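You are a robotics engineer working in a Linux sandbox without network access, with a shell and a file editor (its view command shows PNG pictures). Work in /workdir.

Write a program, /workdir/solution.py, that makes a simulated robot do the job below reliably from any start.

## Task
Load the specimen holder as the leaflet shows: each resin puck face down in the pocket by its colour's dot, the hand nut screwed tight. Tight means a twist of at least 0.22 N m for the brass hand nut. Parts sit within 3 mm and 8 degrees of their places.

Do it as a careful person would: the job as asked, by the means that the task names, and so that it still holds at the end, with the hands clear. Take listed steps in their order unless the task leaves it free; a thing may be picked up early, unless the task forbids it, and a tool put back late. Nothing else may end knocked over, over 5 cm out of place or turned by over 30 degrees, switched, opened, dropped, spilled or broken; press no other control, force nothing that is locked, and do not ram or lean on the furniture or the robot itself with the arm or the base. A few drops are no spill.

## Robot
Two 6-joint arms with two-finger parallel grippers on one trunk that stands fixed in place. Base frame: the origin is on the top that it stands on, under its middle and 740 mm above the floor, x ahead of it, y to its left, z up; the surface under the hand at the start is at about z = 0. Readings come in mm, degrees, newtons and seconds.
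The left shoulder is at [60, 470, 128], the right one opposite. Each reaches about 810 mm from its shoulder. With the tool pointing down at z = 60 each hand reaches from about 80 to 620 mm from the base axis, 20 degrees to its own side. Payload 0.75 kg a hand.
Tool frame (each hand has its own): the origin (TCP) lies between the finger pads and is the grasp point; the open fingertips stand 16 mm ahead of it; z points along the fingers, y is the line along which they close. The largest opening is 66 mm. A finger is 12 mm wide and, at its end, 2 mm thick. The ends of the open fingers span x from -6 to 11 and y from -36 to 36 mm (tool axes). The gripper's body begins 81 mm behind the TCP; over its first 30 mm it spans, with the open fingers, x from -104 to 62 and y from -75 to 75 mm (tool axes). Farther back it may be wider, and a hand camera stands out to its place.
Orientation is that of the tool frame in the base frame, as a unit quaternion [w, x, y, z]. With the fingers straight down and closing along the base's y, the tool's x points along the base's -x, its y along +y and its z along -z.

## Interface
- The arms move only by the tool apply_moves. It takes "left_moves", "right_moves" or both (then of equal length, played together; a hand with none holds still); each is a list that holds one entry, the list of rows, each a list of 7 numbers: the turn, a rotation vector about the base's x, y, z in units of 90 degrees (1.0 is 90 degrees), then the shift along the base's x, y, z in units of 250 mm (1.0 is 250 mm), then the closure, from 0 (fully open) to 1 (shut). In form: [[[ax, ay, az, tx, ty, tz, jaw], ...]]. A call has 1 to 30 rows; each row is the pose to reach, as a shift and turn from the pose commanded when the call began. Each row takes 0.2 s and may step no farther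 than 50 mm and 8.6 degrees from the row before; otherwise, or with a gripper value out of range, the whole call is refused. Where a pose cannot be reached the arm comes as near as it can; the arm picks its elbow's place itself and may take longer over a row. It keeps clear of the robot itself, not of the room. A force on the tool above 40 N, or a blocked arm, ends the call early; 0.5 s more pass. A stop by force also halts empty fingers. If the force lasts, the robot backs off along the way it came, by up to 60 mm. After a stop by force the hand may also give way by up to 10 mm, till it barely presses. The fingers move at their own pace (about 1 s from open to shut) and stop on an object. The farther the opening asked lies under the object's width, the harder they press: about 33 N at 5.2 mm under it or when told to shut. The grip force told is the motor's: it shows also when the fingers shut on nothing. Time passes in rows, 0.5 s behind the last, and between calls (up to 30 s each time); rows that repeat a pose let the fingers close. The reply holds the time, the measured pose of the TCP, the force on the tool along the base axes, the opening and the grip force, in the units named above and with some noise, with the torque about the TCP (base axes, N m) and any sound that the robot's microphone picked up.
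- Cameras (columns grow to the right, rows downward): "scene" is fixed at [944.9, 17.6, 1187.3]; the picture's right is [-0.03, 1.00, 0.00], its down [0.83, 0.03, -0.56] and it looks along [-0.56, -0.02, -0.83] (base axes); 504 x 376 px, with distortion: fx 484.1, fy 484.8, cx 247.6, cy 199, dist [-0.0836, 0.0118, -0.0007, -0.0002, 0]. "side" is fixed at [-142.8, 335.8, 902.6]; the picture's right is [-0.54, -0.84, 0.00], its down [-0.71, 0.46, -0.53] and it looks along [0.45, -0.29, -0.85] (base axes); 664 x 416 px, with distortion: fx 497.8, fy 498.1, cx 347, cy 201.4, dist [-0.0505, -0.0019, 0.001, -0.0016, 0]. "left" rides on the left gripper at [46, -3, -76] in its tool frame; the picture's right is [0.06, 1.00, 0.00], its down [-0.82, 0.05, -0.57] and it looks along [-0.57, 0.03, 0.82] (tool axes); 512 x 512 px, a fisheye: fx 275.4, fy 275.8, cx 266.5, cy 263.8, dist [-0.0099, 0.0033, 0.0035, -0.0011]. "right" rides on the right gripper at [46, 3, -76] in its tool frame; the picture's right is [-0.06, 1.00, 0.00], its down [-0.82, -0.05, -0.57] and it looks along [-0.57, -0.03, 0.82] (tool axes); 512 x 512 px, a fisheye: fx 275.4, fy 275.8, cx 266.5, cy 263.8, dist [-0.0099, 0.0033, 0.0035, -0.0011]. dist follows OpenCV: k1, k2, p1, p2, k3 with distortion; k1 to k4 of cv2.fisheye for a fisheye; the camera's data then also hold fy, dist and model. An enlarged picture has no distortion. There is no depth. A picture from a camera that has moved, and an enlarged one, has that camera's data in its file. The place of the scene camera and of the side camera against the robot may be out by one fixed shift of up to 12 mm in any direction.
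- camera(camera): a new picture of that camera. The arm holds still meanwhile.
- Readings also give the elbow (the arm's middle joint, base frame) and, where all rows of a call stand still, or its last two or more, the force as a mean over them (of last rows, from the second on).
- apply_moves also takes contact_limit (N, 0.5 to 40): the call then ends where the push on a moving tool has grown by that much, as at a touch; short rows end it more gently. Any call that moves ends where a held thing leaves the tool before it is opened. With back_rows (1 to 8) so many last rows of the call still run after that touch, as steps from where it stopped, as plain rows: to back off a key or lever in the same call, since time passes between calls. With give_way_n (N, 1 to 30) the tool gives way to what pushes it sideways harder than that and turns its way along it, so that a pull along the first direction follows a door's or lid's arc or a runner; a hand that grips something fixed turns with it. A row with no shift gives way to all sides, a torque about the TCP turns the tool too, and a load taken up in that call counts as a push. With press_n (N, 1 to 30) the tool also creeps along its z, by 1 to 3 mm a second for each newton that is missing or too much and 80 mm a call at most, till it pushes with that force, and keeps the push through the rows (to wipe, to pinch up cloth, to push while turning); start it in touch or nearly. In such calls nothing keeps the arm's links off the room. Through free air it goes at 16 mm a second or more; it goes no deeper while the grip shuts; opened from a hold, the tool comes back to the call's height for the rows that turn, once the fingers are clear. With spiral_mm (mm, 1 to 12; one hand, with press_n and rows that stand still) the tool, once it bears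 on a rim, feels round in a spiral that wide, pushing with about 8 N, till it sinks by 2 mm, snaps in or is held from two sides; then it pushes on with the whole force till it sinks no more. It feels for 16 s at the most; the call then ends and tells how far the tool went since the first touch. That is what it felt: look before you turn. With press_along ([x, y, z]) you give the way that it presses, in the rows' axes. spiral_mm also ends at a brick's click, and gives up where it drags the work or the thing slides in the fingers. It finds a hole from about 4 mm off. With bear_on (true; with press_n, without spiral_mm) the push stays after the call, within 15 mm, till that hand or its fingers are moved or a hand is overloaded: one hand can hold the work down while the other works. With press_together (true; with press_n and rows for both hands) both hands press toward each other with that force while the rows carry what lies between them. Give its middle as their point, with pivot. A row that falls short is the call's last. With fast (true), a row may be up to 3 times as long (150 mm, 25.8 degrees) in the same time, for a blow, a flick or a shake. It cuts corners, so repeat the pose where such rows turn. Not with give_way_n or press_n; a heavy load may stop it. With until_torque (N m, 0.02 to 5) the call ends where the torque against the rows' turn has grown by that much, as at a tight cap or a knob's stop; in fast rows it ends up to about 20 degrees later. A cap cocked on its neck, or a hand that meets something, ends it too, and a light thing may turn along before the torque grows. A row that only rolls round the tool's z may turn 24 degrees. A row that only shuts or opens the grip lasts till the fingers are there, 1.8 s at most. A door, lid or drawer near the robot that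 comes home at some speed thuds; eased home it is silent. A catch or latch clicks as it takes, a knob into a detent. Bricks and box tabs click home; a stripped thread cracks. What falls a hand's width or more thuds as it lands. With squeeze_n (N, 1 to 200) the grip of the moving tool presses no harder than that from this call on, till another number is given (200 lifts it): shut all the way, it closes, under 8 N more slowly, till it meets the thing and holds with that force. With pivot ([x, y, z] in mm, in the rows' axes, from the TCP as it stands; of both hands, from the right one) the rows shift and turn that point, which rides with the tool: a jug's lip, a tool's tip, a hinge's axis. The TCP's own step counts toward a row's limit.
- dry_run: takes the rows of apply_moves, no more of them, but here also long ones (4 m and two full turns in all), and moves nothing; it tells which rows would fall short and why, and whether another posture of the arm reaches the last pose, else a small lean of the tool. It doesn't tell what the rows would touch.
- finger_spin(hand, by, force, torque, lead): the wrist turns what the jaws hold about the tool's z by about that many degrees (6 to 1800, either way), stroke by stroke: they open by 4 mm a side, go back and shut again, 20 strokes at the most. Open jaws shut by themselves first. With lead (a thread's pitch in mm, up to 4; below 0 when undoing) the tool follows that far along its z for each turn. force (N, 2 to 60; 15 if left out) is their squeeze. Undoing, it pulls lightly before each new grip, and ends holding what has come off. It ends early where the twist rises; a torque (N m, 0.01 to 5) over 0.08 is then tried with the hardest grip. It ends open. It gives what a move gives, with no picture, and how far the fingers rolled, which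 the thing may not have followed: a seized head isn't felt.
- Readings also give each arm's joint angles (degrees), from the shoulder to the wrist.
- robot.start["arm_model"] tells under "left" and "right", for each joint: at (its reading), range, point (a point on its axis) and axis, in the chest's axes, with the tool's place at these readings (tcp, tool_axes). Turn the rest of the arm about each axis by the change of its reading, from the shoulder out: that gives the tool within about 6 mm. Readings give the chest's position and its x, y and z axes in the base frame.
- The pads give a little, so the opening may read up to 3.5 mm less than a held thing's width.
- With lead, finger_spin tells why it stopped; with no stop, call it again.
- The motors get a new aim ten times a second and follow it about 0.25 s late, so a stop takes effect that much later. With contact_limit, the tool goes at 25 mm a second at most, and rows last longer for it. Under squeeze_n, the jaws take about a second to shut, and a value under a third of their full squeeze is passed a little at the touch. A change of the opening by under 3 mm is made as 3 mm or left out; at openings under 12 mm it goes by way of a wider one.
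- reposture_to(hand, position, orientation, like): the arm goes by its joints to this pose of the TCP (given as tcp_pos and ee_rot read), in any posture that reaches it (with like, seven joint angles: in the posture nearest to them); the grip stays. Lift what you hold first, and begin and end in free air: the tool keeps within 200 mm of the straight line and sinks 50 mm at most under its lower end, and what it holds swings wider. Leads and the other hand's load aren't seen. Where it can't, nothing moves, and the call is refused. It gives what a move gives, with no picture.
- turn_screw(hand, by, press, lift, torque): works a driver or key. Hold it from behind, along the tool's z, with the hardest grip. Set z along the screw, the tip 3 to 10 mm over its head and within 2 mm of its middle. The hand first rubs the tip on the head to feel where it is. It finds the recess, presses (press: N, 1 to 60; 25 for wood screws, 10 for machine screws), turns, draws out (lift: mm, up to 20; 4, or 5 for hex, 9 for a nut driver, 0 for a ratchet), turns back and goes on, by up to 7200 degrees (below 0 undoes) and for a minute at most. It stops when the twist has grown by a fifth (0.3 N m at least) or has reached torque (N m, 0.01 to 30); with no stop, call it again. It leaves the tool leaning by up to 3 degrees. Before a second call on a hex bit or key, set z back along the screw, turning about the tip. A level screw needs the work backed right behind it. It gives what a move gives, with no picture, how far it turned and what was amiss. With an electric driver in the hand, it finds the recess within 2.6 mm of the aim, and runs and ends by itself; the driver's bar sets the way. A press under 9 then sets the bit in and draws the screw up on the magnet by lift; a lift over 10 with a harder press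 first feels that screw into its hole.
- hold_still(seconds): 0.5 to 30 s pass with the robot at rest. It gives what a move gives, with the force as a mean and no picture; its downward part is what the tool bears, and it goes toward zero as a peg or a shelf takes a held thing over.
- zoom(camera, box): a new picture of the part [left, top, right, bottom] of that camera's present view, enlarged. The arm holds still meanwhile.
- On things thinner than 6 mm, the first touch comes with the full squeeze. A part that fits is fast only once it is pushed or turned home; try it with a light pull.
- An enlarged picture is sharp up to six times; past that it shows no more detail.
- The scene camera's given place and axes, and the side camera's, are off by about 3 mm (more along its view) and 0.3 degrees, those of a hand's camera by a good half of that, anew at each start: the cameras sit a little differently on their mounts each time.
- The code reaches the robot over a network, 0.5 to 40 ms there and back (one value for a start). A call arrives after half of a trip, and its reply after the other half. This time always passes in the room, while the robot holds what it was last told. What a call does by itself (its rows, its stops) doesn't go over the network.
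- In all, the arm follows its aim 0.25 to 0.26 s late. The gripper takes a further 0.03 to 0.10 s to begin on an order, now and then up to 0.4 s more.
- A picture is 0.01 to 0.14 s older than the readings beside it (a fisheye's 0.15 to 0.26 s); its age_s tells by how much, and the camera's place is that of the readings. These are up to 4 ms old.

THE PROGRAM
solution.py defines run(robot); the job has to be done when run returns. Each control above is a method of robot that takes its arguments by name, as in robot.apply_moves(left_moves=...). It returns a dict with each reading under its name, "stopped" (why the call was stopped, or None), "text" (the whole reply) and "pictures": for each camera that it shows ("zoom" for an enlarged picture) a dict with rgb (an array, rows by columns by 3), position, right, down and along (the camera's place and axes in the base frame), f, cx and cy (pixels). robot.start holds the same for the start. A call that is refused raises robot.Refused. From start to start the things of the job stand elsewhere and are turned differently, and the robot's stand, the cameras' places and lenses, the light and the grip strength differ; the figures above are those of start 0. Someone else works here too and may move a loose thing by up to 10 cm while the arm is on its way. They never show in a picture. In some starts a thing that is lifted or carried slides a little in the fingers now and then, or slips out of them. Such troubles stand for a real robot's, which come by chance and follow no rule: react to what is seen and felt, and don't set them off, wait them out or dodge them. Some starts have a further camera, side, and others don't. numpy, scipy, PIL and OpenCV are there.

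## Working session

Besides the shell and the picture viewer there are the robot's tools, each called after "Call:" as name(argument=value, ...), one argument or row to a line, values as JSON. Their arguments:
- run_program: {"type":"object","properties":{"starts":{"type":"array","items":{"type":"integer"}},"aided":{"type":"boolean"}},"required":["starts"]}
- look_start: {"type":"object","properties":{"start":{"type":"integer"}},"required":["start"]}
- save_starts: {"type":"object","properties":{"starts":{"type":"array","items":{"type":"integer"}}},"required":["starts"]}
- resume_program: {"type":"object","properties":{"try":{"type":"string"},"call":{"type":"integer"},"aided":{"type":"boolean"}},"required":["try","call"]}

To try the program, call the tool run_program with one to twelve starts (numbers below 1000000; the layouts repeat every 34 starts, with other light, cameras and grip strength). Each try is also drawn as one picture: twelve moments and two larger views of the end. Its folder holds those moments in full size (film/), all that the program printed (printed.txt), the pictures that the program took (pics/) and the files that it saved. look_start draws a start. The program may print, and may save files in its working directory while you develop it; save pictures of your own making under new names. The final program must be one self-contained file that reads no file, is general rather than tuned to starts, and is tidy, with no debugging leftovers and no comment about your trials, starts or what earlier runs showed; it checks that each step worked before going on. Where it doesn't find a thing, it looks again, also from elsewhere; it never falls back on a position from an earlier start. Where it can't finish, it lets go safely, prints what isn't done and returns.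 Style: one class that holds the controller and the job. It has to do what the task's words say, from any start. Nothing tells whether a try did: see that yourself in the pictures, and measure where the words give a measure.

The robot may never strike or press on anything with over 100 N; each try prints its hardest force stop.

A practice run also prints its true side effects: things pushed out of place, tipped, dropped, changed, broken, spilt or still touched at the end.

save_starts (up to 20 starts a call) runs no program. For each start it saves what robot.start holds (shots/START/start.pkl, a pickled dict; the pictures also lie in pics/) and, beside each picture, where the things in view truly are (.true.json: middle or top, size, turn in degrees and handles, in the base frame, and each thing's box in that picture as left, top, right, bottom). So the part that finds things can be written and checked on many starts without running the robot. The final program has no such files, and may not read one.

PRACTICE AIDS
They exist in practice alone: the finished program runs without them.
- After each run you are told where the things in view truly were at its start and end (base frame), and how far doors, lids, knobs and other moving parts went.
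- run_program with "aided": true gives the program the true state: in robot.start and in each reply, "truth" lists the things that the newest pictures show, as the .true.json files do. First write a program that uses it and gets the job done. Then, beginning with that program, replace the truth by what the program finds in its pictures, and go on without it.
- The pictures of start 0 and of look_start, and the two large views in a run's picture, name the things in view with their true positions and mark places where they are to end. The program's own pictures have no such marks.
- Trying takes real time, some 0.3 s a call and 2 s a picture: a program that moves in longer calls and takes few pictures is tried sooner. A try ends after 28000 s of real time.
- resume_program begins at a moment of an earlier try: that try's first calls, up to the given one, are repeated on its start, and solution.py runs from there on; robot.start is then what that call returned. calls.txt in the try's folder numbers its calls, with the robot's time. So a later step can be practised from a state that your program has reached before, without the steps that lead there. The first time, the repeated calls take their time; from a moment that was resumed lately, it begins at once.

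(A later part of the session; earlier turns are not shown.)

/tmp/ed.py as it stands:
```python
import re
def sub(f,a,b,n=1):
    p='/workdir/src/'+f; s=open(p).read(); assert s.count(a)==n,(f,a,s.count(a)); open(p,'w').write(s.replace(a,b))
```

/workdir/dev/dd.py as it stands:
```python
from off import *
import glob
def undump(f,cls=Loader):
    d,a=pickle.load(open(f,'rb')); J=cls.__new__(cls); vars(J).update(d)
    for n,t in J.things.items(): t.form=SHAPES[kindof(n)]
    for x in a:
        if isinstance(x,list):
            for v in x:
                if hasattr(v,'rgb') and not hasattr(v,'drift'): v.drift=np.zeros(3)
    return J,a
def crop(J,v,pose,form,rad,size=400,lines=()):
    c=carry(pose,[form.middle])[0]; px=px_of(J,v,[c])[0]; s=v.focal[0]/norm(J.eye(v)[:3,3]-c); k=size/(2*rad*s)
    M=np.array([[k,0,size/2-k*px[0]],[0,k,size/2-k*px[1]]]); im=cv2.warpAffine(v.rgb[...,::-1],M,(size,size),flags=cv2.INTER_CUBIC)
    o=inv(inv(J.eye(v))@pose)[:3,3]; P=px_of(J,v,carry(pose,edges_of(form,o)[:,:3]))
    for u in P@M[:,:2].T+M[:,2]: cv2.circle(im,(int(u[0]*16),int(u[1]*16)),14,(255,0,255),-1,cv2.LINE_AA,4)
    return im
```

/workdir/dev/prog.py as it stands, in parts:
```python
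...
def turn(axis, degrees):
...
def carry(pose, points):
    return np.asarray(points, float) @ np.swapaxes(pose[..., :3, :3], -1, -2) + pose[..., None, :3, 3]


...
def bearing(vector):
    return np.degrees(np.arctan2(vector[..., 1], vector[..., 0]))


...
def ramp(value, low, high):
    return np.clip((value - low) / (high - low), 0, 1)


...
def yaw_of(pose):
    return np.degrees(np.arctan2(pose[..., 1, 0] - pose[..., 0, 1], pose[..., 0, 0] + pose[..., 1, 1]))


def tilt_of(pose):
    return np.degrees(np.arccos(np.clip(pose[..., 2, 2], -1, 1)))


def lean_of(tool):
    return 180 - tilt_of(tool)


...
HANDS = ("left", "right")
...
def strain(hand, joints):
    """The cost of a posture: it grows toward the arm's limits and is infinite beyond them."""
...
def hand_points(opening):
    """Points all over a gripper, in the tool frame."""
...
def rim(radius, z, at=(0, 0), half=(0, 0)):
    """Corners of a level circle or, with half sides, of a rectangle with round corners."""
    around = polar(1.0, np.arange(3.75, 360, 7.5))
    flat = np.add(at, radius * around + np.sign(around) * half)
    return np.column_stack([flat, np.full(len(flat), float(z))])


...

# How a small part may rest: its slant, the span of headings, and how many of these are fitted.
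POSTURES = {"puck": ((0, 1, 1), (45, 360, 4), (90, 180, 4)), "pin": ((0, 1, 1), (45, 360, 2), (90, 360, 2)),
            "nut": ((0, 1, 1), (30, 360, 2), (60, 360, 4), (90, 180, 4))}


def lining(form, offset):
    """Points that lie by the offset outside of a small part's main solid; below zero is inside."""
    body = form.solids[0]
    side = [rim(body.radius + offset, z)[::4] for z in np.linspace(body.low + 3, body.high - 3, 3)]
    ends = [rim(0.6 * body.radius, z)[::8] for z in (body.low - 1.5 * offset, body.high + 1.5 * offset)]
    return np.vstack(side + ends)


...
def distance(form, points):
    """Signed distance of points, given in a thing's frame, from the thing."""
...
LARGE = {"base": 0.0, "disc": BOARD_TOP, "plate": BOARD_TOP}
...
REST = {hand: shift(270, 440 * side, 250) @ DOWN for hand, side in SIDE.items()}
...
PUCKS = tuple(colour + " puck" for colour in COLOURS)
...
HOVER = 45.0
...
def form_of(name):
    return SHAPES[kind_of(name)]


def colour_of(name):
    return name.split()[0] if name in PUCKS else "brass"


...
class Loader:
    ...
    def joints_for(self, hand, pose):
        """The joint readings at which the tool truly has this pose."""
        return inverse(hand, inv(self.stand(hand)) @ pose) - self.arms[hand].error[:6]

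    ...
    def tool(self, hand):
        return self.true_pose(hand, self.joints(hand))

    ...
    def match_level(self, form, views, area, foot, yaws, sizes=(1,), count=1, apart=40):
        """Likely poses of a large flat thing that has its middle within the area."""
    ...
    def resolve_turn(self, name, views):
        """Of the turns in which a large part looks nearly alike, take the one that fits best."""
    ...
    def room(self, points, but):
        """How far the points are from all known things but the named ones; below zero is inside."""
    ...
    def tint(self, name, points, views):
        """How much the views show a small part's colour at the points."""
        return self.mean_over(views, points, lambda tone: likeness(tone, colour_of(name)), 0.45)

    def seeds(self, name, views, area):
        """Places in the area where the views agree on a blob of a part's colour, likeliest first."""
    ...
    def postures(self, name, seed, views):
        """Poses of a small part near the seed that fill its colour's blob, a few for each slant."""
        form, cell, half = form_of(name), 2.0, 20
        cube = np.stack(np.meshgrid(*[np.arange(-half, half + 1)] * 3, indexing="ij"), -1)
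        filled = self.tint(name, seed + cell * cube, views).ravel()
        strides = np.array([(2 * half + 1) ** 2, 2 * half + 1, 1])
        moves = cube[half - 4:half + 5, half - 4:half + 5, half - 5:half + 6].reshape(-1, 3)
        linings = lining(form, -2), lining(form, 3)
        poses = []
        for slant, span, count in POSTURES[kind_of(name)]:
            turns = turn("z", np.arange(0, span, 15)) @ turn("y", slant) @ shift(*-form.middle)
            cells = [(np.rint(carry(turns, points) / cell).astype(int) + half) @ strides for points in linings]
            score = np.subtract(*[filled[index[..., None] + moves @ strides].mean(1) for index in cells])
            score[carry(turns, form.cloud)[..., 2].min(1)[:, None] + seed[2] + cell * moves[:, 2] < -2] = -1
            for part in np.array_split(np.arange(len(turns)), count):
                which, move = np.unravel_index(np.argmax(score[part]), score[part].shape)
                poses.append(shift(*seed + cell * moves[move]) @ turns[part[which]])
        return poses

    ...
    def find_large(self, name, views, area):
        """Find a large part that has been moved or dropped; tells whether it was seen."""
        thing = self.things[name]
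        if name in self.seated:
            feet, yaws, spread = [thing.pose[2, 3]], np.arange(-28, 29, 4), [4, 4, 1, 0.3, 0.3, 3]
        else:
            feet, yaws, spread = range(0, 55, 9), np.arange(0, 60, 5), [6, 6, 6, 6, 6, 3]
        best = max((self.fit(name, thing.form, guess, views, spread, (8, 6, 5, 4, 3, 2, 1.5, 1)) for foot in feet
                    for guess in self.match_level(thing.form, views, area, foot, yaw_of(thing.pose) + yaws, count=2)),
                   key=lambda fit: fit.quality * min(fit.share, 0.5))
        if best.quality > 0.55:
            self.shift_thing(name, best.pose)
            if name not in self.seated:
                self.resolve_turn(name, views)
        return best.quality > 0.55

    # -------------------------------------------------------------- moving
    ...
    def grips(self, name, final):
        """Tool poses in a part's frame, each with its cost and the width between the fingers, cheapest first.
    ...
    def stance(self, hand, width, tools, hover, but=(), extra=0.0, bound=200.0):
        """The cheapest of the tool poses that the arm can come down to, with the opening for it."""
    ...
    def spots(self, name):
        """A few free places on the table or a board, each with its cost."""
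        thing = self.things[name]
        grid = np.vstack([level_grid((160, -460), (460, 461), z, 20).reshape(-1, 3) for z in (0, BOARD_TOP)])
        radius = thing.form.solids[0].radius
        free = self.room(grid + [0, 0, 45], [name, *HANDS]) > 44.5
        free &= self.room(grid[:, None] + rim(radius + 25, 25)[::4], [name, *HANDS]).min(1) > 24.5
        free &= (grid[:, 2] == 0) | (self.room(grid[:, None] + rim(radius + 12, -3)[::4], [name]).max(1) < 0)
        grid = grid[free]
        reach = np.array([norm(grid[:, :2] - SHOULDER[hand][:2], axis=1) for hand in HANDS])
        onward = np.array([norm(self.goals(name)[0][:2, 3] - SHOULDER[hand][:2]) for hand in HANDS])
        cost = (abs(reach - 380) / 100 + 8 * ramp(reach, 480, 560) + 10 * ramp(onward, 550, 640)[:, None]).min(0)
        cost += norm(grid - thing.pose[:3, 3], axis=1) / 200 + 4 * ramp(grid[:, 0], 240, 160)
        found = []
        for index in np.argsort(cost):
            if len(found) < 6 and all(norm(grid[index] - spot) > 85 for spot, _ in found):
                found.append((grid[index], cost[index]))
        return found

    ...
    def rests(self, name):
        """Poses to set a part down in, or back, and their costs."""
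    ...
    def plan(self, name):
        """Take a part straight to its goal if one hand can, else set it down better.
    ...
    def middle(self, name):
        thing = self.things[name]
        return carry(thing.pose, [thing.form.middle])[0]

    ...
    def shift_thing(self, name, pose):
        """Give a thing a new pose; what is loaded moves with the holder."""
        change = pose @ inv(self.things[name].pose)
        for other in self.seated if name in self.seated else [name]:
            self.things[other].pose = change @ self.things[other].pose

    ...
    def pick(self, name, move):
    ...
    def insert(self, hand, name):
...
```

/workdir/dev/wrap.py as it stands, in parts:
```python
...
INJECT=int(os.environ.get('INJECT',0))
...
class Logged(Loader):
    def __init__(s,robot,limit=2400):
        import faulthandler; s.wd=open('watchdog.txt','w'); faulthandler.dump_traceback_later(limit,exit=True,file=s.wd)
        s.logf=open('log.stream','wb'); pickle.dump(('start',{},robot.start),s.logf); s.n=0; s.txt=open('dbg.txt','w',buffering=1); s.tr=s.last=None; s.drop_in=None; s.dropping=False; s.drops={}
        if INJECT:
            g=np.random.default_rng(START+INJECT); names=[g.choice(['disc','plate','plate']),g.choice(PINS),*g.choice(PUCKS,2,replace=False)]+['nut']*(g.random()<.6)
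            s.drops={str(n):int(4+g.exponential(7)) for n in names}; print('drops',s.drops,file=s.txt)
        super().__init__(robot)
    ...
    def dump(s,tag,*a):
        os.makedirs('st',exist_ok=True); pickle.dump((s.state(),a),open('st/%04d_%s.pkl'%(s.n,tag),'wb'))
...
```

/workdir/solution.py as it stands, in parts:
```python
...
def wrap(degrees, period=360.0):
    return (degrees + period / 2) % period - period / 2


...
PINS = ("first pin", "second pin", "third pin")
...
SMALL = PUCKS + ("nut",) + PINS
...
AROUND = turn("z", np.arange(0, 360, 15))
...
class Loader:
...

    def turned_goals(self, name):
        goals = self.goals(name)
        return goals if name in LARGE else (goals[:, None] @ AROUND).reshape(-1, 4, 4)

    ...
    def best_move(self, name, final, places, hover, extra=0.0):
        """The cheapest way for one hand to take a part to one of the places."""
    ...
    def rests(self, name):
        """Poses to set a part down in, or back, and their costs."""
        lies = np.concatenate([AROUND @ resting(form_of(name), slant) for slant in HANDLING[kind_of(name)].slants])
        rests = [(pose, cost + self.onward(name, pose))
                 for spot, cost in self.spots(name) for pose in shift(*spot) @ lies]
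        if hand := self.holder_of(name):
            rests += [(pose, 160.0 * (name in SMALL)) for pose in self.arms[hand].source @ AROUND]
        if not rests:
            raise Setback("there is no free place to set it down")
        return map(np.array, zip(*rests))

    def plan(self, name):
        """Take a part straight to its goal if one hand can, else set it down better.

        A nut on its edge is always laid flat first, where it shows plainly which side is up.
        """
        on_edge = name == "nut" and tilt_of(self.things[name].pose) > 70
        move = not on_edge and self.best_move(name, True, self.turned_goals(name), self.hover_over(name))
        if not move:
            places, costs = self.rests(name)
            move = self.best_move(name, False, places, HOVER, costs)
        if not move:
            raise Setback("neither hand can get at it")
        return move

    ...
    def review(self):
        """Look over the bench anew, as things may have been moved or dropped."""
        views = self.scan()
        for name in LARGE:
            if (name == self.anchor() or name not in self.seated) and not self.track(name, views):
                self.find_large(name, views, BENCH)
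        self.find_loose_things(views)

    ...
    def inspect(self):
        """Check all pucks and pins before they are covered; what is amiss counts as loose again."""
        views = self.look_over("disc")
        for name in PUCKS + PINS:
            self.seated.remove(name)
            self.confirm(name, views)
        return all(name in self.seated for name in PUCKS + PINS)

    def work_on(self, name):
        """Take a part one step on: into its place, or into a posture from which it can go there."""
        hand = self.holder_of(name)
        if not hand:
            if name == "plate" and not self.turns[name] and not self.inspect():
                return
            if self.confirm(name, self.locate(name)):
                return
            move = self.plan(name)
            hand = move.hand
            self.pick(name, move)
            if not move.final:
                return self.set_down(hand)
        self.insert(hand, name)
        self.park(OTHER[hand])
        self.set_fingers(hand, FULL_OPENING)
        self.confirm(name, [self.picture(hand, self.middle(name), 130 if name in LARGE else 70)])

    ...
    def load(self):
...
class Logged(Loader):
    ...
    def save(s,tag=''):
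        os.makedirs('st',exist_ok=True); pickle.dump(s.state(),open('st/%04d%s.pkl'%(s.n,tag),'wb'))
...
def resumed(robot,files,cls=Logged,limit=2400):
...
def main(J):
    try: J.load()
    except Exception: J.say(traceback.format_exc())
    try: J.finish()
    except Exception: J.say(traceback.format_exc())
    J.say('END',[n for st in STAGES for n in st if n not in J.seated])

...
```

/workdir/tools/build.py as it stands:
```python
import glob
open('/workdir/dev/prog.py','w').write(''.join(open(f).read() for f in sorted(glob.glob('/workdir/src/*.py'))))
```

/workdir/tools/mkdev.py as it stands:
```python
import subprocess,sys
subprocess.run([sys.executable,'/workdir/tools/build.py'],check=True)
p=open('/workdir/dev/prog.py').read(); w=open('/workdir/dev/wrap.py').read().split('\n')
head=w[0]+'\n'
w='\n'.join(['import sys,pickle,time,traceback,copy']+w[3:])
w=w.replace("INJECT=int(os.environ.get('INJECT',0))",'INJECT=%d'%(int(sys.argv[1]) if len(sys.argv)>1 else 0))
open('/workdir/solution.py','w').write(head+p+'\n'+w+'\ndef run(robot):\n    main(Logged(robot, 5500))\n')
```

```bash
cd /workdir; cat > /tmp/e3.py <<'EOF'
import sys; sys.path.insert(0,'/tmp')
from ed import sub
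import glob
def S(a,b): sub([f.split('/')[-1] for f in glob.glob('/workdir/src/*.py') if a in open(f).read()][0],a,b)
S('''# How a small part may rest: its slant,''','''# How a part may rest: its slant,''')
S('''            "nut": ((0, 1, 1), (30, 360, 2), (60, 360, 4), (90, 180, 4))}
''','''            "nut": ((0, 1, 1), (30, 360, 2), (60, 360, 4), (90, 180, 4)),
            "plate": ((10, 360, 1), (22, 360, 1), (34, 360, 1), (46, 360, 1))}
''')
S('''outside of a small part's main solid''','''outside of a part's main solid''')
S('''    return name.split()[0] if name in PUCKS else "brass"
''','''    return name.split()[0] if name in PUCKS else "blue" if name == "plate" else "brass"
''')
S('''"""How much the views show a small part's colour at the points."""''','''"""How much the views show a part's colour at the points."""''')
S('''        """Poses of a small part near the seed that fill its colour's blob, a few for each slant."""
        form, cell, half = form_of(name), 2.0, 20
''','''        """Poses of a part near the seed that fill its colour's blob, a few for each slant."""
        form, cell, half = form_of(name), 6.0 if name in LARGE else 2.0, 20
''')
S('''lining(form, -2), lining(form, 3)''','''lining(form, -cell), lining(form, 1.5 * cell)''')
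S('''        best = max((self.fit(name, thing.form, guess, views, spread, (8, 6, 5, 4, 3, 2, 1.5, 1)) for foot in feet
                    for guess in self.match_level(thing.form, views, area, foot, yaw_of(thing.pose) + yaws, count=2)),
                   key=lambda fit: fit.quality * min(fit.share, 0.5))
        if best.quality > 0.55:
            self.shift_thing(name, best.pose)
            if name not in self.seated:
                self.resolve_turn(name, views)
        return best.quality > 0.55
''','''        guesses = [guess for foot in feet
                   for guess in self.match_level(thing.form, views, area, foot, yaw_of(thing.pose) + yaws, count=2)]
        if name == "plate" and name not in self.seated:
            guesses += [pose @ turn("z", yaw) for seed in self.seeds(name, views, area)[:1]
                        for pose in self.postures(name, seed, views) for yaw in range(0, 60, 15)]
        fits = [self.fit(name, thing.form, guess, views, spread, (8, 6, 5, 4, 3, 2, 1.5, 1)) for guess in guesses]
        merits = [fit.quality * ramp(fit.share / len(views), 0, 0.2) for fit in fits]
        if max(merits) > 0.55:
            self.shift_thing(name, fits[np.argmax(merits)].pose)
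            if name not in self.seated:
                self.resolve_turn(name, views)
        return max(merits) > 0.55
''')
EOF
python3 /tmp/e3.py; cd dev; cat > t22.py <<'EOF'
from dd import *
class L(Loader):
    def fit(s,*a,**k):
        f=super().fit(*a,**k); s.F.append(f); return f
for f in sorted(sum([glob.glob('../runs/%s/st/*_large.pkl'%p) for p in sys.argv[1:]],[])):
  J,(name,views,area)=undump(f,L); J.F=[]; t=time.time()
  ok=J.find_large(name,views,area); p=J.things[name].pose
  M=[(x.quality*ramp(x.share/len(views),0,.2),x.quality,x.share/len(views)) for x in J.F]; k=max(range(len(M)),key=lambda i:M[i][0])
  print(f[8:],name,len(views),ok,p[:3,3],'T%.0f'%tilt_of(p),k,np.array(M[k]),'%.0fs'%(time.time()-t),np.array([m[0] for m in M[14:]]).round(1) if tilt_of(p)>12 or not ok else '',flush=True)
EOF
(timeout 560 python3 t22.py 019_start49 019_start93 '017_*' > /tmp/o1.txt &  timeout 560 python3 t22.py '018_*' > /tmp/o2.txt; wait); cat /tmp/o1.txt /tmp/o2.txt
```

```text
017_start0/st/0198_large.pkl base 2 True [311.86 -22.69   0.41] T0 0 [0.94 0.94 0.5 ] 0s 
017_start11/st/0095_large.pkl disc 16 True [372.73 197.4   17.78] T0 3 [0.78 0.78 0.47] 18s 
017_start22/st/0602_large.pkl plate 16 True [ 386.86 -171.38   17.28] T0 4 [0.72 0.72 0.44] 27s 
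019_start49/st/0896_large.pkl plate 14 True [336.96 -87.58  35.92] T28 18 [0.82 0.82 0.48] 25s [0.3 0.3 0.3 0.2 0.8 0.6 0.6 0.6 0.5 0.4 0.5 0.8 0.3 0.2 0.2 0.2]
019_start49/st/0936_large.pkl plate 16 True [337.2  -87.6   35.86] T28 18 [0.8  0.8  0.43] 28s [0.3 0.2 0.2 0.2 0.8 0.6 0.6 0.6 0.3 0.3 0.3 0.4 0.3 0.3 0.3 0.3]
019_start49/st/0972_large.pkl plate 14 True [336.89 -87.88  35.95] T28 18 [0.79 0.79 0.45] 23s [0.3 0.4 0.3 0.3 0.8 0.6 0.6 0.6 0.3 0.3 0.3 0.4 0.2 0.2 0.2 0.2]
019_start49/st/1008_large.pkl plate 14 True [337.01 -87.52  35.86] T28 19 [0.81 0.81 0.52] 25s [0.3 0.3 0.2 0.3 0.6 0.8 0.6 0.6 0.3 0.4 0.3 0.5 0.3 0.2 0.2 0.2]
019_start49/st/1048_large.pkl plate 16 True [336.97 -87.63  35.75] T28 18 [0.79 0.79 0.43] 27s [0.3 0.3 0.4 0.3 0.8 0.6 0.6 0.6 0.3 0.3 0.3 0.5 0.3 0.3 0.3 0.3]
019_start93/st/0711_large.pkl plate 16 True [ 403.3  -126.     20.99] T16 21 [0.77 0.77 0.41] 27s [0.6 0.6 0.8 0.6 0.6 0.6 0.6 0.8 0.3 0.3 0.3 0.3 0.3 0.3 0.3 0.3]
018_start38/st/0764_large.pkl plate 16 True [ 378.52 -221.7    18.01] T0 2 [0.85 0.85 0.48] 28s 
018_start50/st/0825_large.pkl plate 16 True [347.97 -97.14  36.9 ] T14 20 [0.67 0.67 0.44] 27s [0.7 0.5 0.5 0.6 0.5 0.7 0.7 0.5 0.2 0.3 0.2 0.3 0.2 0.2 0.2 0.2]
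018_start50/st/1141_large.pkl plate 14 False [332.59  -0.9   36.09] T0 0 [0.54 0.54 0.4 ] 2s []
018_start53/st/0098_large.pkl disc 16 True [382.17 195.64  17.91] T0 3 [0.83 0.83 0.46] 19s 
018_start54/st/0725_large.pkl plate 16 True [ 355.17 -174.97   17.71] T0 2 [0.75 0.75 0.48] 28s 
018_start55/st/0779_large.pkl plate 14 True [ 382.1  -213.75   18.02] T0 14 [0.81 0.81 0.45] 22s 
018_start57/st/0722_large.pkl plate 16 True [ 359.88 -188.09   17.72] T0 6 [0.78 0.78 0.5 ] 27s 
018_start62/st/0837_large.pkl plate 14 True [ 389.71 -227.58   17.92] T0 14 [0.84 0.84 0.45] 24s 
018_start64/st/0099_large.pkl disc 16 True [368.7  200.69  17.57] T0 3 [0.77 0.77 0.45] 18s 
```

```bash
cd /workdir; cat > /tmp/e4.py <<'EOF'
import sys; sys.path.insert(0,'/tmp')
from ed import sub
import glob
def S(a,b): sub([f.split('/')[-1] for f in glob.glob('/workdir/src/*.py') if a in open(f).read()][0],a,b)
S('''    def turned_goals(self, name):
''','''    def on_holder(self, pose):
        return norm(pose[:2, 3] - self.things["base"].pose[:2, 3]) < 150

    def turned_goals(self, name):
''')
S('''            rests += [(pose, 160.0 * (name in SMALL)) for pose in self.arms[hand].source @ AROUND]
''','''            source = self.arms[hand].source
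            rests += [(pose, 160.0 * (name in SMALL or self.on_holder(source))) for pose in source @ AROUND]
''')
S('''        A nut on its edge is always laid flat first, where it shows plainly which side is up.
        """
        on_edge = name == "nut" and tilt_of(self.things[name].pose) > 70
        move = not on_edge and self.best_move(''','''        A nut on its edge is always laid flat first, where it shows plainly which side is up. A plate
        that has fallen on the holder is taken off first, so that the pucks and pins can be checked.
        """
        pose = self.things[name].pose
        detour = name == "nut" and tilt_of(pose) > 70 or name == "plate" and self.on_holder(pose)
        move = not detour and self.best_move(''')
S('''if name == "plate" and not self.turns[name] and not self.inspect():''','''if name == "plate" and not self.on_holder(self.things[name].pose) and not self.inspect():''')
EOF
python3 /tmp/e4.py; python3 tools/mkdev.py; ls runs/019_start49/st/0896* runs/019_start93/st/0711* runs/019_start51/st/0546*; sed -n 895,899p runs/019_start49/calls.txt; python3 - <<'EOF'
s=open('/workdir/solution.py').read()
s=s.replace("main(Logged(robot, 5500))","""J=resumed(robot,['/workdir/runs/019_start49/st/0896.pkl','/workdir/runs/019_start93/st/0711.pkl','/workdir/runs/019_start51/st/0546.pkl'],limit=3000); J.drops={}; J.survey=J.review if 'first pin' in J.seated else (lambda:None); main(J)""")
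open('/workdir/solution.py','w').write(s)
EOF
tail -2 solution.py; python3 - <<'EOF'
import pickle,sys
sys.path[:0]=['/workdir/dev']
for f in ['019_start49/st/0896','019_start93/st/0711','019_start51/st/0546']:
    d=pickle.load(open('/workdir/runs/%s.pkl'%f,'rb')); print(f,d['reading']['time'],d['n'])
EOF
sed -n 710,713p runs/019_start93/calls.txt; sed -n 545,548p runs/019_start51/calls.txt
```

```text
runs/019_start49/st/0896.pkl
runs/019_start49/st/0896_large.pkl
runs/019_start49/st/0896_loose.pkl
runs/019_start51/st/0546.pkl
runs/019_start51/st/0546_loose.pkl
runs/019_start93/st/0711.pkl
runs/019_start93/st/0711_large.pkl
runs/019_start93/st/0711_loose.pkl
895 1385.1 s camera
896 1387.6 s apply_moves
897 1412.0 s apply_moves
898 1412.0 s zoom
899 1417.3 s apply_moves
def run(robot):
    J=resumed(robot,['/workdir/runs/019_start49/st/0896.pkl','/workdir/runs/019_start93/st/0711.pkl','/workdir/runs/019_start51/st/0546.pkl'],limit=3000); J.drops={}; J.survey=J.review if 'first pin' in J.seated else (lambda:None); main(J)
019_start49/st/0896 1387.6 896
019_start93/st/0711 1087.2 711
019_start51/st/0546 771.9 546
710 1083.9 s camera
711 1087.2 s apply_moves
712 1107.7 s apply_moves
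713 1107.8 s zoom
545 769.5 s camera
546 771.9 s apply_moves
547 783.6 s apply_moves
548 783.6 s zoom
```

```bash
cd /workdir; python3 - <<'EOF'
import pickle,sys
sys.path[:0]=['/workdir/dev']
for f in ['019_start49/st/0896','019_start93/st/0711']:
    d,a=pickle.load(open('/workdir/runs/%s_large.pkl'%f,'rb')); pickle.dump(d,open('/workdir/runs/%s.pkl'%f,'wb'))
EOF
```

```text
(no output)
```

Call:
resume_program(
  try="019_start93",
  call=711,
)

```text
start 93: the program ran to its end; ended at 1147 s after 30 calls; force stops 0; side effects: none; picture: runs/020_start93/film.png
truly, at the start (base frame, mm): levelling plate middle [313.0, -56.0, 38.0], turned -104.0 degrees; silver pocket disc middle [373.0, 151.0, 30.0], turned -90.0 degrees; brass drive pin middle [430.0, 262.0, 29.0], turned -90.0 degrees; brass drive pin middle [466.0, 295.0, 20.0], turned 78.0 degrees; brass drive pin middle [284.0, 311.0, 6.0], turned 3.0 degrees; red resin puck middle [248.0, -310.0, 30.0], turned -97.0 degrees; yellow resin puck middle [256.0, 118.0, 30.0], turned -78.0 degrees; green resin puck middle [163.0, 295.0, 12.0], turned -100.0 degrees; blue resin puck middle [264.0, -222.0, 30.0], turned -82.0 degrees; black resin puck middle [243.0, 175.0, 30.0], turned -90.0 degrees; white resin puck middle [254.0, -401.0, 30.0], turned 118.0 degrees; blue pressure plate middle [381.0, -297.0, 28.0], turned -97.0 degrees; brass hand nut middle [380.0, -404.0, 26.0], turned 173.0 degrees; grey specimen holder board middle [335.0, 175.0, 9.0], turned -90.0 degrees; beige specimen holder board middle [340.0, -320.0, 9.0], turned -97.0 degrees; specimen holder leaflet middle [598.0, -42.0, 133.0], turned -91.0 degrees
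truly, at the end (base frame, mm): levelling plate middle [313.0, -56.0, 38.0], turned -104.0 degrees; silver pocket disc middle [313.0, -56.0, 24.0], turned -104.0 degrees; brass drive pin middle [339.0, -121.0, 35.0], turned -117.0 degrees; brass drive pin middle [251.0, -41.0, 33.0], turned 32.0 degrees; brass drive pin middle [358.0, -10.0, 33.0], turned -164.0 degrees; red resin puck middle [301.0, -106.0, 24.0], turned 93.0 degrees; yellow resin puck middle [351.0, -92.0, 24.0], turned -58.0 degrees; green resin puck middle [363.0, -41.0, 24.0], turned -8.0 degrees; blue resin puck middle [325.0, -6.0, 24.0], turned -77.0 degrees; black resin puck middle [276.0, -20.0, 24.0], turned -101.0 degrees; white resin puck middle [263.0, -71.0, 24.0], turned 163.0 degrees; blue pressure plate middle [405.0, -122.0, 31.0], turned -91.0 degrees; brass hand nut middle [380.0, -404.0, 26.0], turned 173.0 degrees; beige specimen holder board middle [340.0, -320.0, 9.0], turned -97.0 degrees; grey specimen holder board middle [335.0, 175.0, 9.0], turned -90.0 degrees
Not done: plate, nut
```

Call:
resume_program(
  try="019_start51",
  call=546,
)

```text
start 51: the program ran to its end; ended at 772 s after 0 calls; force stops 0; side effects: none; picture: runs/021_start51/film.png
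truly, at the start (base frame, mm): levelling plate middle [290.0, -4.0, 38.0], turned -83.0 degrees; silver pocket disc middle [373.0, 201.0, 30.0], turned -90.0 degrees; brass drive pin middle [369.0, 343.0, 20.0], turned 147.0 degrees; brass drive pin middle [470.0, 333.0, 20.0], turned 105.0 degrees; brass drive pin middle [304.0, 342.0, 20.0], turned 90.0 degrees; red resin puck middle [262.0, -273.0, 30.0], turned 72.0 degrees; yellow resin puck middle [255.0, 153.0, 30.0], turned -33.0 degrees; green resin puck middle [227.0, 355.0, 12.0], turned -129.0 degrees; blue resin puck middle [251.0, -214.0, 30.0], turned 107.0 degrees; black resin puck middle [243.0, 225.0, 30.0], turned -90.0 degrees; white resin puck middle [257.0, -330.0, 30.0], turned -90.0 degrees; blue pressure plate middle [387.0, -234.0, 28.0], turned -90.0 degrees; brass hand nut middle [401.0, -368.0, 26.0], turned -27.0 degrees; grey specimen holder board middle [335.0, 225.0, 9.0], turned -90.0 degrees; beige specimen holder board middle [349.0, -262.0, 9.0], turned -90.0 degrees; specimen holder leaflet middle [596.0, -7.0, 133.0], turned -91.0 degrees
truly, at the end (base frame, mm): levelling plate middle [290.0, -4.0, 38.0], turned -83.0 degrees; silver pocket disc middle [290.0, -4.0, 24.0], turned -83.0 degrees; brass drive pin middle [369.0, 343.0, 20.0], turned 147.0 degrees; brass drive pin middle [316.0, 55.0, 33.0], turned 51.0 degrees; brass drive pin middle [296.0, 108.0, 6.0], turned 86.0 degrees; red resin puck middle [296.0, -56.0, 24.0], turned 89.0 degrees; yellow resin puck middle [337.0, -24.0, 24.0], turned -23.0 degrees; green resin puck middle [332.0, 27.0, 24.0], turned -139.0 degrees; blue resin puck middle [284.0, 48.0, 24.0], turned -72.0 degrees; black resin puck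 middle [242.0, 16.0, 24.0], turned -103.0 degrees; white resin puck middle [248.0, -35.0, 24.0], turned -60.0 degrees; blue pressure plate middle [387.0, -234.0, 28.0], turned -90.0 degrees; brass hand nut middle [401.0, -368.0, 26.0], turned -27.0 degrees; beige specimen holder board middle [349.0, -262.0, 9.0], turned -90.0 degrees; grey specimen holder board middle [335.0, 225.0, 9.0], turned -90.0 degrees; yellow polishing cloth middle [100.0, -733.0, 19.0], its own corners [[45.0, -735.0, 1.0], [100.0, -815.0, 1.0], [151.0, -812.0, 5.0], [89.0, -594.0, 1.0]], 27% lying open
Not done: first pin, second pin, plate, nut
```

Call:
resume_program(
  try="019_start49",
  call=896,
)

```text
start 49: the program ran to its end; ended at 1451 s after 34 calls; force stops 0; side effects: none; picture: runs/022_start49/film.png
truly, at the start (base frame, mm): levelling plate middle [288.0, -11.0, 38.0], turned -79.0 degrees; silver pocket disc middle [373.0, 201.0, 30.0], turned -90.0 degrees; brass drive pin middle [312.0, 341.0, 20.0], turned -168.0 degrees; brass drive pin middle [375.0, 312.0, 29.0], turned -90.0 degrees; brass drive pin middle [320.0, 312.0, 29.0], turned -90.0 degrees; red resin puck middle [238.0, -277.0, 30.0], turned -116.0 degrees; yellow resin puck middle [256.0, 139.0, 30.0], turned -63.0 degrees; green resin puck middle [165.0, 275.0, 12.0], turned -50.0 degrees; blue resin puck middle [256.0, -196.0, 30.0], turned -95.0 degrees; black resin puck middle [243.0, 225.0, 30.0], turned -90.0 degrees; white resin puck middle [245.0, -331.0, 30.0], turned -95.0 degrees; blue pressure plate middle [382.0, -246.0, 28.0], turned -95.0 degrees; brass hand nut middle [382.0, -378.0, 26.0], turned -141.0 degrees; grey specimen holder board middle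 [335.0, 225.0, 9.0], turned -90.0 degrees; specimen holder leaflet middle [590.0, -10.0, 133.0], turned -90.0 degrees; beige specimen holder board middle [342.0, -271.0, 9.0], turned -95.0 degrees
truly, at the end (base frame, mm): levelling plate middle [288.0, -11.0, 38.0], turned -79.0 degrees; silver pocket disc middle [288.0, -11.0, 24.0], turned -78.0 degrees; brass drive pin middle [226.0, -24.0, 33.0], turned 109.0 degrees; brass drive pin middle [309.0, 49.0, 33.0], turned -124.0 degrees; brass drive pin middle [330.0, -57.0, 34.0], turned -112.0 degrees; red resin puck middle [299.0, -63.0, 24.0], turned -114.0 degrees; yellow resin puck middle [338.0, -28.0, 24.0], turned -121.0 degrees; green resin puck middle [327.0, 23.0, 24.0], turned -56.0 degrees; blue resin puck middle [278.0, 39.0, 24.0], turned -81.0 degrees; black resin puck middle [239.0, 5.0, 24.0], turned -81.0 degrees; white resin puck middle [249.0, -46.0, 24.0], turned -66.0 degrees; blue pressure plate middle [336.0, -94.0, 45.0], turned -78.0 degrees; brass hand nut middle [382.0, -378.0, 26.0], turned -141.0 degrees; beige specimen holder board middle [342.0, -271.0, 9.0], turned -95.0 degrees; grey specimen holder board middle [335.0, 225.0, 9.0], turned -90.0 degrees; yellow polishing cloth middle [100.0, -733.0, 19.0], its own corners [[45.0, -735.0, 1.0], [100.0, -815.0, 1.0], [151.0, -812.0, 5.0], [89.0, -594.0, 1.0]], 27% lying open
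Not done: plate, nut
```

```bash
cd /workdir; for r in 020_start93 021_start51 022_start49; do tail -12 runs/$r/dbg.txt | cut -c1-200; done
```

```text
  File "solution.py", line 1434, in review
    self.find_large(name, views, BENCH)
    ~~~~~~~~~~~~~~~^^^^^^^^^^^^^^^^^^^^
  File "solution.py", line 1902, in find_large
    s.dump('large',name,views,area); ok=super().find_large(name,views,area); s.say('find_large',name,ok,s.things[name].pose[:3,3],'T%.1f'%tilt_of(s.things[name].pose)); return ok
    ~~~~~~^^^^^^^^^^^^^^^^^^^^^^^^^
  File "solution.py", line 1868, in dump
    os.makedirs('st',exist_ok=True); pickle.dump((s.state(),a),open('st/%04d_%s.pkl'%(s.n,tag),'wb'))
                                     ~~~~~~~~~~~^^^^^^^^^^^^^^^^^^^^^^^^^^^^^^^^^^^^^^^^^^^^^^^^^^^^^
_pickle.PicklingError: Can't pickle <class '<run_path>.Logged'>: import of module '<run_path>' failed

[741 t1147 cpu11] END ['plate', 'nut']
  File "solution.py", line 1776, in load
    self.work_on(name)
    ~~~~~~~~~~~~^^^^^^
  File "solution.py", line 1874, in work_on
    s.say('== work_on',name); s.save(); return super().work_on(name)
                              ~~~~~~^^
  File "solution.py", line 1858, in save
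    os.makedirs('st',exist_ok=True); pickle.dump(s.state(),open('st/%04d%s.pkl'%(s.n,tag),'wb'))
                                     ~~~~~~~~~~~^^^^^^^^^^^^^^^^^^^^^^^^^^^^^^^^^^^^^^^^^^^^^^^^
AttributeError: Can't get local object 'run.<locals>.<lambda>'

[546 t772 cpu1] END ['first pin', 'second pin', 'plate', 'nut']
  File "solution.py", line 1434, in review
    self.find_large(name, views, BENCH)
    ~~~~~~~~~~~~~~~^^^^^^^^^^^^^^^^^^^^
  File "solution.py", line 1902, in find_large
    s.dump('large',name,views,area); ok=super().find_large(name,views,area); s.say('find_large',name,ok,s.things[name].pose[:3,3],'T%.1f'%tilt_of(s.things[name].pose)); return ok
    ~~~~~~^^^^^^^^^^^^^^^^^^^^^^^^^
  File "solution.py", line 1868, in dump
    os.makedirs('st',exist_ok=True); pickle.dump((s.state(),a),open('st/%04d_%s.pkl'%(s.n,tag),'wb'))
                                     ~~~~~~~~~~~^^^^^^^^^^^^^^^^^^^^^^^^^^^^^^^^^^^^^^^^^^^^^^^^^^^^^
_pickle.PicklingError: Can't pickle <class '<run_path>.Logged'>: import of module '<run_path>' failed

[930 t1451 cpu12] END ['plate', 'nut']
```

```bash
cd /workdir; python3 tools/mkdev.py; python3 - <<'EOF'
s=open('/workdir/solution.py').read()
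s=s.replace("def run(robot):\n    main(Logged(robot, 5500))","""class Again(Logged):
    def survey(s):
        if 'first pin' in s.seated: s.review()
def run(robot):
    J=resumed(robot,['/workdir/runs/019_start49/st/0896.pkl','/workdir/runs/019_start93/st/0711.pkl','/workdir/runs/019_start51/st/0546.pkl'],Again,limit=2000); J.drops={}; main(J)""")
open('/workdir/solution.py','w').write(s)
EOF
tail -6 solution.py; mkdir -p /tmp/tt; cd /tmp/tt; python3 - <<'EOF'
import runpy,pickle
g=runpy.run_path('/workdir/solution.py')
d=pickle.load(open('/workdir/runs/019_start49/st/0896.pkl','rb'))
R=g['Record'](start=d['reading'])
J=g['resumed'](R,['/workdir/runs/019_start49/st/0896.pkl'],g['Again']); J.drops={}; J.save(); print(sorted(vars(J)))
EOF
```

```text
class Again(Logged):
    def survey(s):
        if 'first pin' in s.seated: s.review()
def run(robot):
    J=resumed(robot,['/workdir/runs/019_start49/st/0896.pkl','/workdir/runs/019_start93/st/0711.pkl','/workdir/runs/019_start51/st/0546.pkl'],Again,limit=2000); J.drops={}; main(J)
['arms', 'drop_in', 'dropping', 'drops', 'last', 'logf', 'n', 'pockets', 'quiet', 'reading', 'robot', 'scans', 'seated', 'things', 'tr', 'turns', 'txt', 'wd']
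```

Call:
resume_program(
  try="019_start49",
  call=896,
)

```text
start 49: the program ran to its end; ended at 2321 s after 408 calls; force stops 0; side effects: none; picture: runs/023_start49/film.png
truly, at the start (base frame, mm): levelling plate middle [288.0, -11.0, 38.0], turned -79.0 degrees; silver pocket disc middle [373.0, 201.0, 30.0], turned -90.0 degrees; brass drive pin middle [312.0, 341.0, 20.0], turned -168.0 degrees; brass drive pin middle [375.0, 312.0, 29.0], turned -90.0 degrees; brass drive pin middle [320.0, 312.0, 29.0], turned -90.0 degrees; red resin puck middle [238.0, -277.0, 30.0], turned -116.0 degrees; yellow resin puck middle [256.0, 139.0, 30.0], turned -63.0 degrees; green resin puck middle [165.0, 275.0, 12.0], turned -50.0 degrees; blue resin puck middle [256.0, -196.0, 30.0], turned -95.0 degrees; black resin puck middle [243.0, 225.0, 30.0], turned -90.0 degrees; white resin puck middle [245.0, -331.0, 30.0], turned -95.0 degrees; blue pressure plate middle [382.0, -246.0, 28.0], turned -95.0 degrees; brass hand nut middle [382.0, -378.0, 26.0], turned -141.0 degrees; grey specimen holder board middle [335.0, 225.0, 9.0], turned -90.0 degrees; specimen holder leaflet middle [590.0, -10.0, 133.0], turned -90.0 degrees; beige specimen holder board middle [342.0, -271.0, 9.0], turned -95.0 degrees
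truly, at the end (base frame, mm): levelling plate middle [288.0, -11.0, 38.0], turned -79.0 degrees; silver pocket disc middle [288.0, -11.0, 24.0], turned -78.0 degrees; brass drive pin middle [226.0, -24.0, 33.0], turned 109.0 degrees; brass drive pin middle [309.0, 49.0, 33.0], turned -124.0 degrees; brass drive pin middle [330.0, -57.0, 34.0], turned -112.0 degrees; red resin puck middle [299.0, -63.0, 24.0], turned -114.0 degrees; yellow resin puck middle [338.0, -28.0, 24.0], turned -121.0 degrees; green resin puck middle [327.0, 23.0, 24.0], turned -56.0 degrees; blue resin puck middle [278.0, 39.0, 24.0], turned -81.0 degrees; black resin puck middle [239.0, 5.0, 24.0], turned -81.0 degrees; white resin puck middle [249.0, -46.0, 24.0], turned -66.0 degrees; blue pressure plate middle [336.0, -94.0, 45.0], turned -78.0 degrees; brass hand nut middle [382.0, -378.0, 26.0], turned -141.0 degrees; beige specimen holder board middle [342.0, -271.0, 9.0], turned -95.0 degrees; grey specimen holder board middle [335.0, 225.0, 9.0], turned -90.0 degrees; yellow polishing cloth middle [100.0, -733.0, 19.0], its own corners [[45.0, -735.0, 1.0], [100.0, -815.0, 1.0], [151.0, -812.0, 5.0], [89.0, -594.0, 1.0]], 27% lying open
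plate: neither hand can get at it
plate: neither hand can get at it
plate: neither hand can get at it
plate: neither hand can get at it
plate: neither hand can get at it
plate: neither hand can get at it
plate: neither hand can get at it
plate: neither hand can get at it
plate: neither hand can get at it
plate: neither hand can get at it
Not done: plate, nut
```

```bash
cd /workdir; head -20 runs/023_start49/dbg.txt | cut -c1-170; ls runs/023_start49/st | head; cd dev; cat > t23.py <<'EOF'
from dd import *
f=sorted(glob.glob('../runs/023_start49/st/*_refit.pkl'))[0]
J,a=undump(f); name='plate'; th=J.things[name]
for h in HANDS: J.things[h].pose=REST[h]
print(J.middle(name),tilt_of(th.pose),bearing(th.pose[:3,2]))
print(J.spots(name))
places,costs=J.rests(name); print(len(places),costs.min())
for hand in HANDS:
  best=[]
  for g in J.grips(name,False):
    p=J.stance(hand,g.width,th.pose[None]@g.pose,HOVER)
    if p: best.append((p.cost+g.cost,g))
  print(hand,len(best),min([b[0] for b in best],default=None))
  n=0
  for c,g in best[:200]:
    q=J.stance(hand,g.width,places@g.pose,HOVER,[name],costs); n+=bool(q)
  print(' placeable',n)
EOF
timeout 500 python3 t23.py
```

```text
[896 t1388 cpu1] resumed /workdir/runs/019_start49/st/0896.pkl
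[930 t1451 cpu7] track disc True q0.65 sh2.66 [ 0.3 -0.  -1.2  0.   0.1 -0.3]
[930 t1451 cpu10] track plate False q0.20 sh5.48 [-2.8  0.8 -0.1  0.2  0.2  0.3]
[930 t1451 cpu33] find_large plate True [336.9 -87.6  35.8] T28.0
[930 t1451 cpu35] == work_on plate
[934 t1491 cpu36] track plate True q0.82 sh1.85 [ 0.2  0.7  0.7  0.1 -0.1  0.1]
[934 t1491 cpu39] SETBACK plate neither hand can get at it
[965 t1559 cpu42] track disc True q0.80 sh3.24 [-0.4 -0.4  0.8 -0.1 -0.   0.1]
[965 t1559 cpu43] track plate True q0.80 sh6.28 [-0.3 -0.7 -0.8  0.1  0.2 -0. ]
[965 t1559 cpu45] == work_on plate
[969 t1572 cpu45] track plate True q0.82 sh1.85 [ 0.3  0.3  0.8 -0.1 -0.2  0. ]
[969 t1572 cpu49] SETBACK plate neither hand can get at it
[1000 t1640 cpu52] track disc True q0.82 sh4.04 [ 0.1  0.3  0.   0.  -0.  -0. ]
[1000 t1640 cpu52] track plate True q0.81 sh7.25 [-0.2 -0.3 -0.8  0.   0.1  0.1]
[1000 t1640 cpu54] == work_on plate
[1004 t1653 cpu55] track plate True q0.80 sh1.85 [-0.1  0.1  0.1 -0.1 -0.1 -0. ]
[1004 t1653 cpu58] SETBACK plate neither hand can get at it
[1039 t1726 cpu62] track disc True q0.80 sh4.08 [-0.2  0.  -0.1  0.1 -0.  -0.1]
[1039 t1726 cpu62] track plate True q0.78 sh6.94 [ 0.2 -0.3 -0.2  0.   0.   0. ]
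[1039 t1726 cpu65] == work_on plate
0930.pkl
0930_large.pkl
0930_loose.pkl
0965.pkl
0965_loose.pkl
1000.pkl
1000_loose.pkl
1039.pkl
1039_loose.pkl
1078.pklTraceback (most recent call last):
  File "/workdir/dev/t23.py", line 2, in <module>
    f=sorted(glob.glob('../runs/023_start49/st/*_refit.pkl'))[0]
      ~~~~~~~~~~~~~~~~~~~~~~~~~~~~~~~~~~~~~~~~~~~~~~~~~~~~~~~^^^
IndexError: list index out of range
```

```bash
cd /workdir/dev; cat > t23.py <<'EOF'
from dd import *
f=sorted(glob.glob('../runs/023_start49/st/*_loose.pkl'))[1]
J,a=undump(f); name='plate'; th=J.things[name]
for h in HANDS: J.things[h].pose=REST[h]
print(J.middle(name),tilt_of(th.pose),bearing(th.pose[:3,2]))
print(J.spots(name))
places,costs=J.rests(name); print(len(places),costs.min())
for hand in HANDS:
  best=[]
  for g in J.grips(name,False):
    p=J.stance(hand,g.width,th.pose[None]@g.pose,HOVER)
    if p: best.append((p.cost+g.cost,g))
  print(hand,len(best),min([b[0] for b in best],default=None))
  n=0
  for c,g in best[:200]:
    q=J.stance(hand,g.width,places@g.pose,HOVER,[name],costs); n+=bool(q)
  print(' placeable',n)
# why
hand='right'; import collections; C=collections.Counter()
for g in J.grips(name,False)[:400]:
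    t=th.pose@g.pose
    if lean_of(t)>62: C['lean']+=1; continue
    if not np.isfinite(strain(hand,J.joints_for(hand,t))): C['strain']+=1; continue
    P=hand_points(37); need=1+0.06*(16-P[:,2]); W=carry(t,P)
    r={n:(distance(x.form,carry(inv(x.pose),W))-need).min() for n,x in J.things.items() if n!=hand}
    k=min(r,key=r.get); C[(k,round(r[k]))]+=1
print(C)
EOF
timeout 500 python3 t23.py
```

```text
[337.07 -89.02  38.46] 28.13350432167734 -78.5548464582602
[(array([340., 220.,  18.]), np.float64(1.587180527524286))]
24 1.587180527524286
left 0 None
 placeable 0
right 610 0.6574123363950184
 placeable 0
Counter({('plate', 1): 172, ('plate', 0): 92, 'strain': 37, ('plate', -1): 31, ('plate', 2): 23, 'lean': 21, ('leaflet', -11): 6, ('right board', -16): 5, ('right board', -15): 3, ('leaflet', -2): 2, ('right board', -9): 1, ('right board', -12): 1, ('right board', -8): 1, ('leaflet', -3): 1, ('right board', -7): 1, ('right board', -14): 1, ('right board', -5): 1, ('leaflet', -1): 1})
```

```bash
cd /workdir; cat > /tmp/e5.py <<'EOF'
import sys; sys.path.insert(0,'/tmp')
from ed import sub
import glob
def S(a,b): sub([f.split('/')[-1] for f in glob.glob('/workdir/src/*.py') if a in open(f).read()][0],a,b)
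S('''        free &= self.room(grid[:, None] + rim(radius + 25, 25)[::4], [name, *HANDS]).min(1) > 24.5
        free &= (grid[:, 2] == 0) | (self.room(grid[:, None] + rim(radius + 12, -3)[::4], [name]).max(1) < 0)
''','''        for ring in np.arange(radius + 25, 20, -45):
            free &= self.room(grid[:, None] + rim(ring, 25)[::4], [name, *HANDS]).min(1) > 24.5
        footing = rim(min(radius + 12, 45), -3)[::4]
        free &= (grid[:, 2] == 0) | (self.room(grid[:, None] + footing, [name]).max(1) < 0)
''')
EOF
python3 /tmp/e5.py; cd dev; cat > t23.py <<'EOF'
from dd import *
for f in sorted(glob.glob('../runs/01[789]_*/st/*_large.pkl')):
  J,(name,views,area)=undump(f)
  if name in J.seated or 'start49' in f and '0896' not in f: continue
  if len(sys.argv)>1 and not any(k in f for k in sys.argv[1:]): continue
  for h in HANDS: J.things[h].pose=REST[h]
  J.find_large(name,views,area); th=J.things[name]
  print(f[8:],name,J.middle(name),'T%.0f'%tilt_of(th.pose),'spots',[(s.tolist(),round(c,1)) for s,c in J.spots(name)])
  t=time.time()
  try:
    m=J.plan(name); print('   ',m.hand,m.final,'cost %.1f'%m.cost,m.place.tool[:3,3],'lean %.0f %.0f'%(lean_of(m.pick.tool),lean_of(m.place.tool)),'%.0fs'%(time.time()-t),flush=True)
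  except Setback as e: print('   ',e)
EOF
(timeout 500 python3 t23.py 019_start49 019_start93 019_start46 019_start60 > /tmp/o1.txt & timeout 500 python3 t23.py 018_start50 018_start53 017_start22 019_start98 > /tmp/o2.txt; wait); cat /tmp/o1.txt /tmp/o2.txt
```

```text
019_start46/st/0097_large.pkl disc [369.05 204.71  22.81] T0 spots []
    left True cost 0.7 [294.16  -5.86  42.56] lean 0 0 0s
019_start46/st/0738_large.pkl plate [ 370.56 -196.5    20.93] T0 spots [([280.0, -200.0, 18.0], np.float64(0.8)), ([320.0, 200.0, 18.0], np.float64(2.1)), ([360.0, 280.0, 18.0], np.float64(2.6)), ([260.0, 280.0, 18.0], np.float64(3.5))]
    right True cost 0.5 [293.6    0.22  61.85] lean 0 0 0s
019_start49/st/0896_large.pkl plate [337.25 -88.95  38.57] T28 spots [([340.0, -220.0, 18.0], np.float64(0.7)), ([320.0, 180.0, 18.0], np.float64(1.4)), ([380.0, 260.0, 18.0], np.float64(1.8)), ([280.0, 260.0, 18.0], np.float64(2.5))]
    right False cost 1.7 [ 344.01 -215.99   42.4 ] lean 20 10 2s
019_start60/st/0667_large.pkl plate [ 368.06 -154.96   23.01] T2 spots [([340.0, -220.0, 18.0], np.float64(0.4)), ([260.0, -260.0, 18.0], np.float64(1.7)), ([320.0, 180.0, 18.0], np.float64(1.8)), ([380.0, 260.0, 18.0], np.float64(2.1)), ([280.0, 260.0, 18.0], np.float64(2.9)), ([440.0, 460.0, 0.0], np.float64(3.1))]
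    right True cost 0.6 [310.91  -7.91  62.15] lean 2 0 0s
019_start93/st/0711_large.pkl plate [ 404.09 -126.32   23.87] T16 spots [([340.0, -260.0, 18.0], np.float64(1.0)), ([260.0, -300.0, 18.0], np.float64(2.3)), ([280.0, 160.0, 18.0], np.float64(5.8)), ([360.0, 220.0, 18.0], np.float64(6.1)), ([360.0, 120.0, 18.0], np.float64(6.3)), ([440.0, 420.0, 0.0], np.float64(7.0))]
    right False cost 1.7 [ 342.83 -257.17   43.25] lean 16 0 2s
017_start22/st/0602_large.pkl plate [ 386.87 -171.39   20.28] T0 spots [([360.0, -220.0, 18.0], np.float64(0.4)), ([320.0, -300.0, 18.0], np.float64(1.4)), ([300.0, 180.0, 18.0], np.float64(2.1)), ([380.0, 260.0, 18.0], np.float64(2.4)), ([260.0, 260.0, 18.0], np.float64(3.4)), ([340.0, 460.0, 0.0], np.float64(4.4))]
    right True cost 0.4 [319.3  -15.49  61.91] lean 0 0 0s
018_start50/st/0825_large.pkl plate [347.67 -97.77  39.81] T14 spots [([340.0, -200.0, 18.0], np.float64(0.6)), ([320.0, 200.0, 18.0], np.float64(1.5)), ([260.0, -240.0, 18.0], np.float64(1.6)), ([380.0, 280.0, 18.0], np.float64(2.0)), ([280.0, 280.0, 18.0], np.float64(2.8)), ([440.0, 460.0, 0.0], np.float64(2.8))]
    right False cost 1.1 [ 344.01 -195.99   42.4 ] lean 4 10 1s
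018_start53/st/0098_large.pkl disc [382.17 195.64  22.66] T0 spots [([440.0, 460.0, 0.0], np.float64(3.0))]
    left True cost 1.7 [363.14  -9.02  43.25] lean 10 10 1s
019_start98/st/0773_large.pkl plate [ 362.6  -234.18   20.72] T0 spots [([360.0, -240.0, 18.0], np.float64(0.1)), ([260.0, -220.0, 18.0], np.float64(1.1)), ([280.0, 160.0, 18.0], np.float64(4.1)), ([360.0, 220.0, 18.0], np.float64(4.5)), ([280.0, 260.0, 18.0], np.float64(5.4)), ([440.0, 460.0, 0.0], np.float64(5.6))]
    right True cost 0.9 [353.38 -15.68  62.27] lean 10 10 1s
```

```bash
cd /workdir; python3 - <<'EOF'
f='dev/wrap.py'; s=open(f).read()
a="s.drops={str(n):int(4+g.exponential(7)) for n in names};"
assert a in s
s=s.replace(a,"s.drops={str(n):int(4+g.exponential(7)) for n in names} if INJECT<3 else {'plate':int(g.integers(14,20)),**({str(g.choice(PINS)):int(g.integers(13,19))} if g.random()<.5 else {})};")
open(f,'w').write(s)
EOF
python3 tools/mkdev.py 3; tail -2 solution.py; grep -n "^INJECT" solution.py
```

```text
def run(robot):
    main(Logged(robot, 5500))
1809:INJECT=3
```

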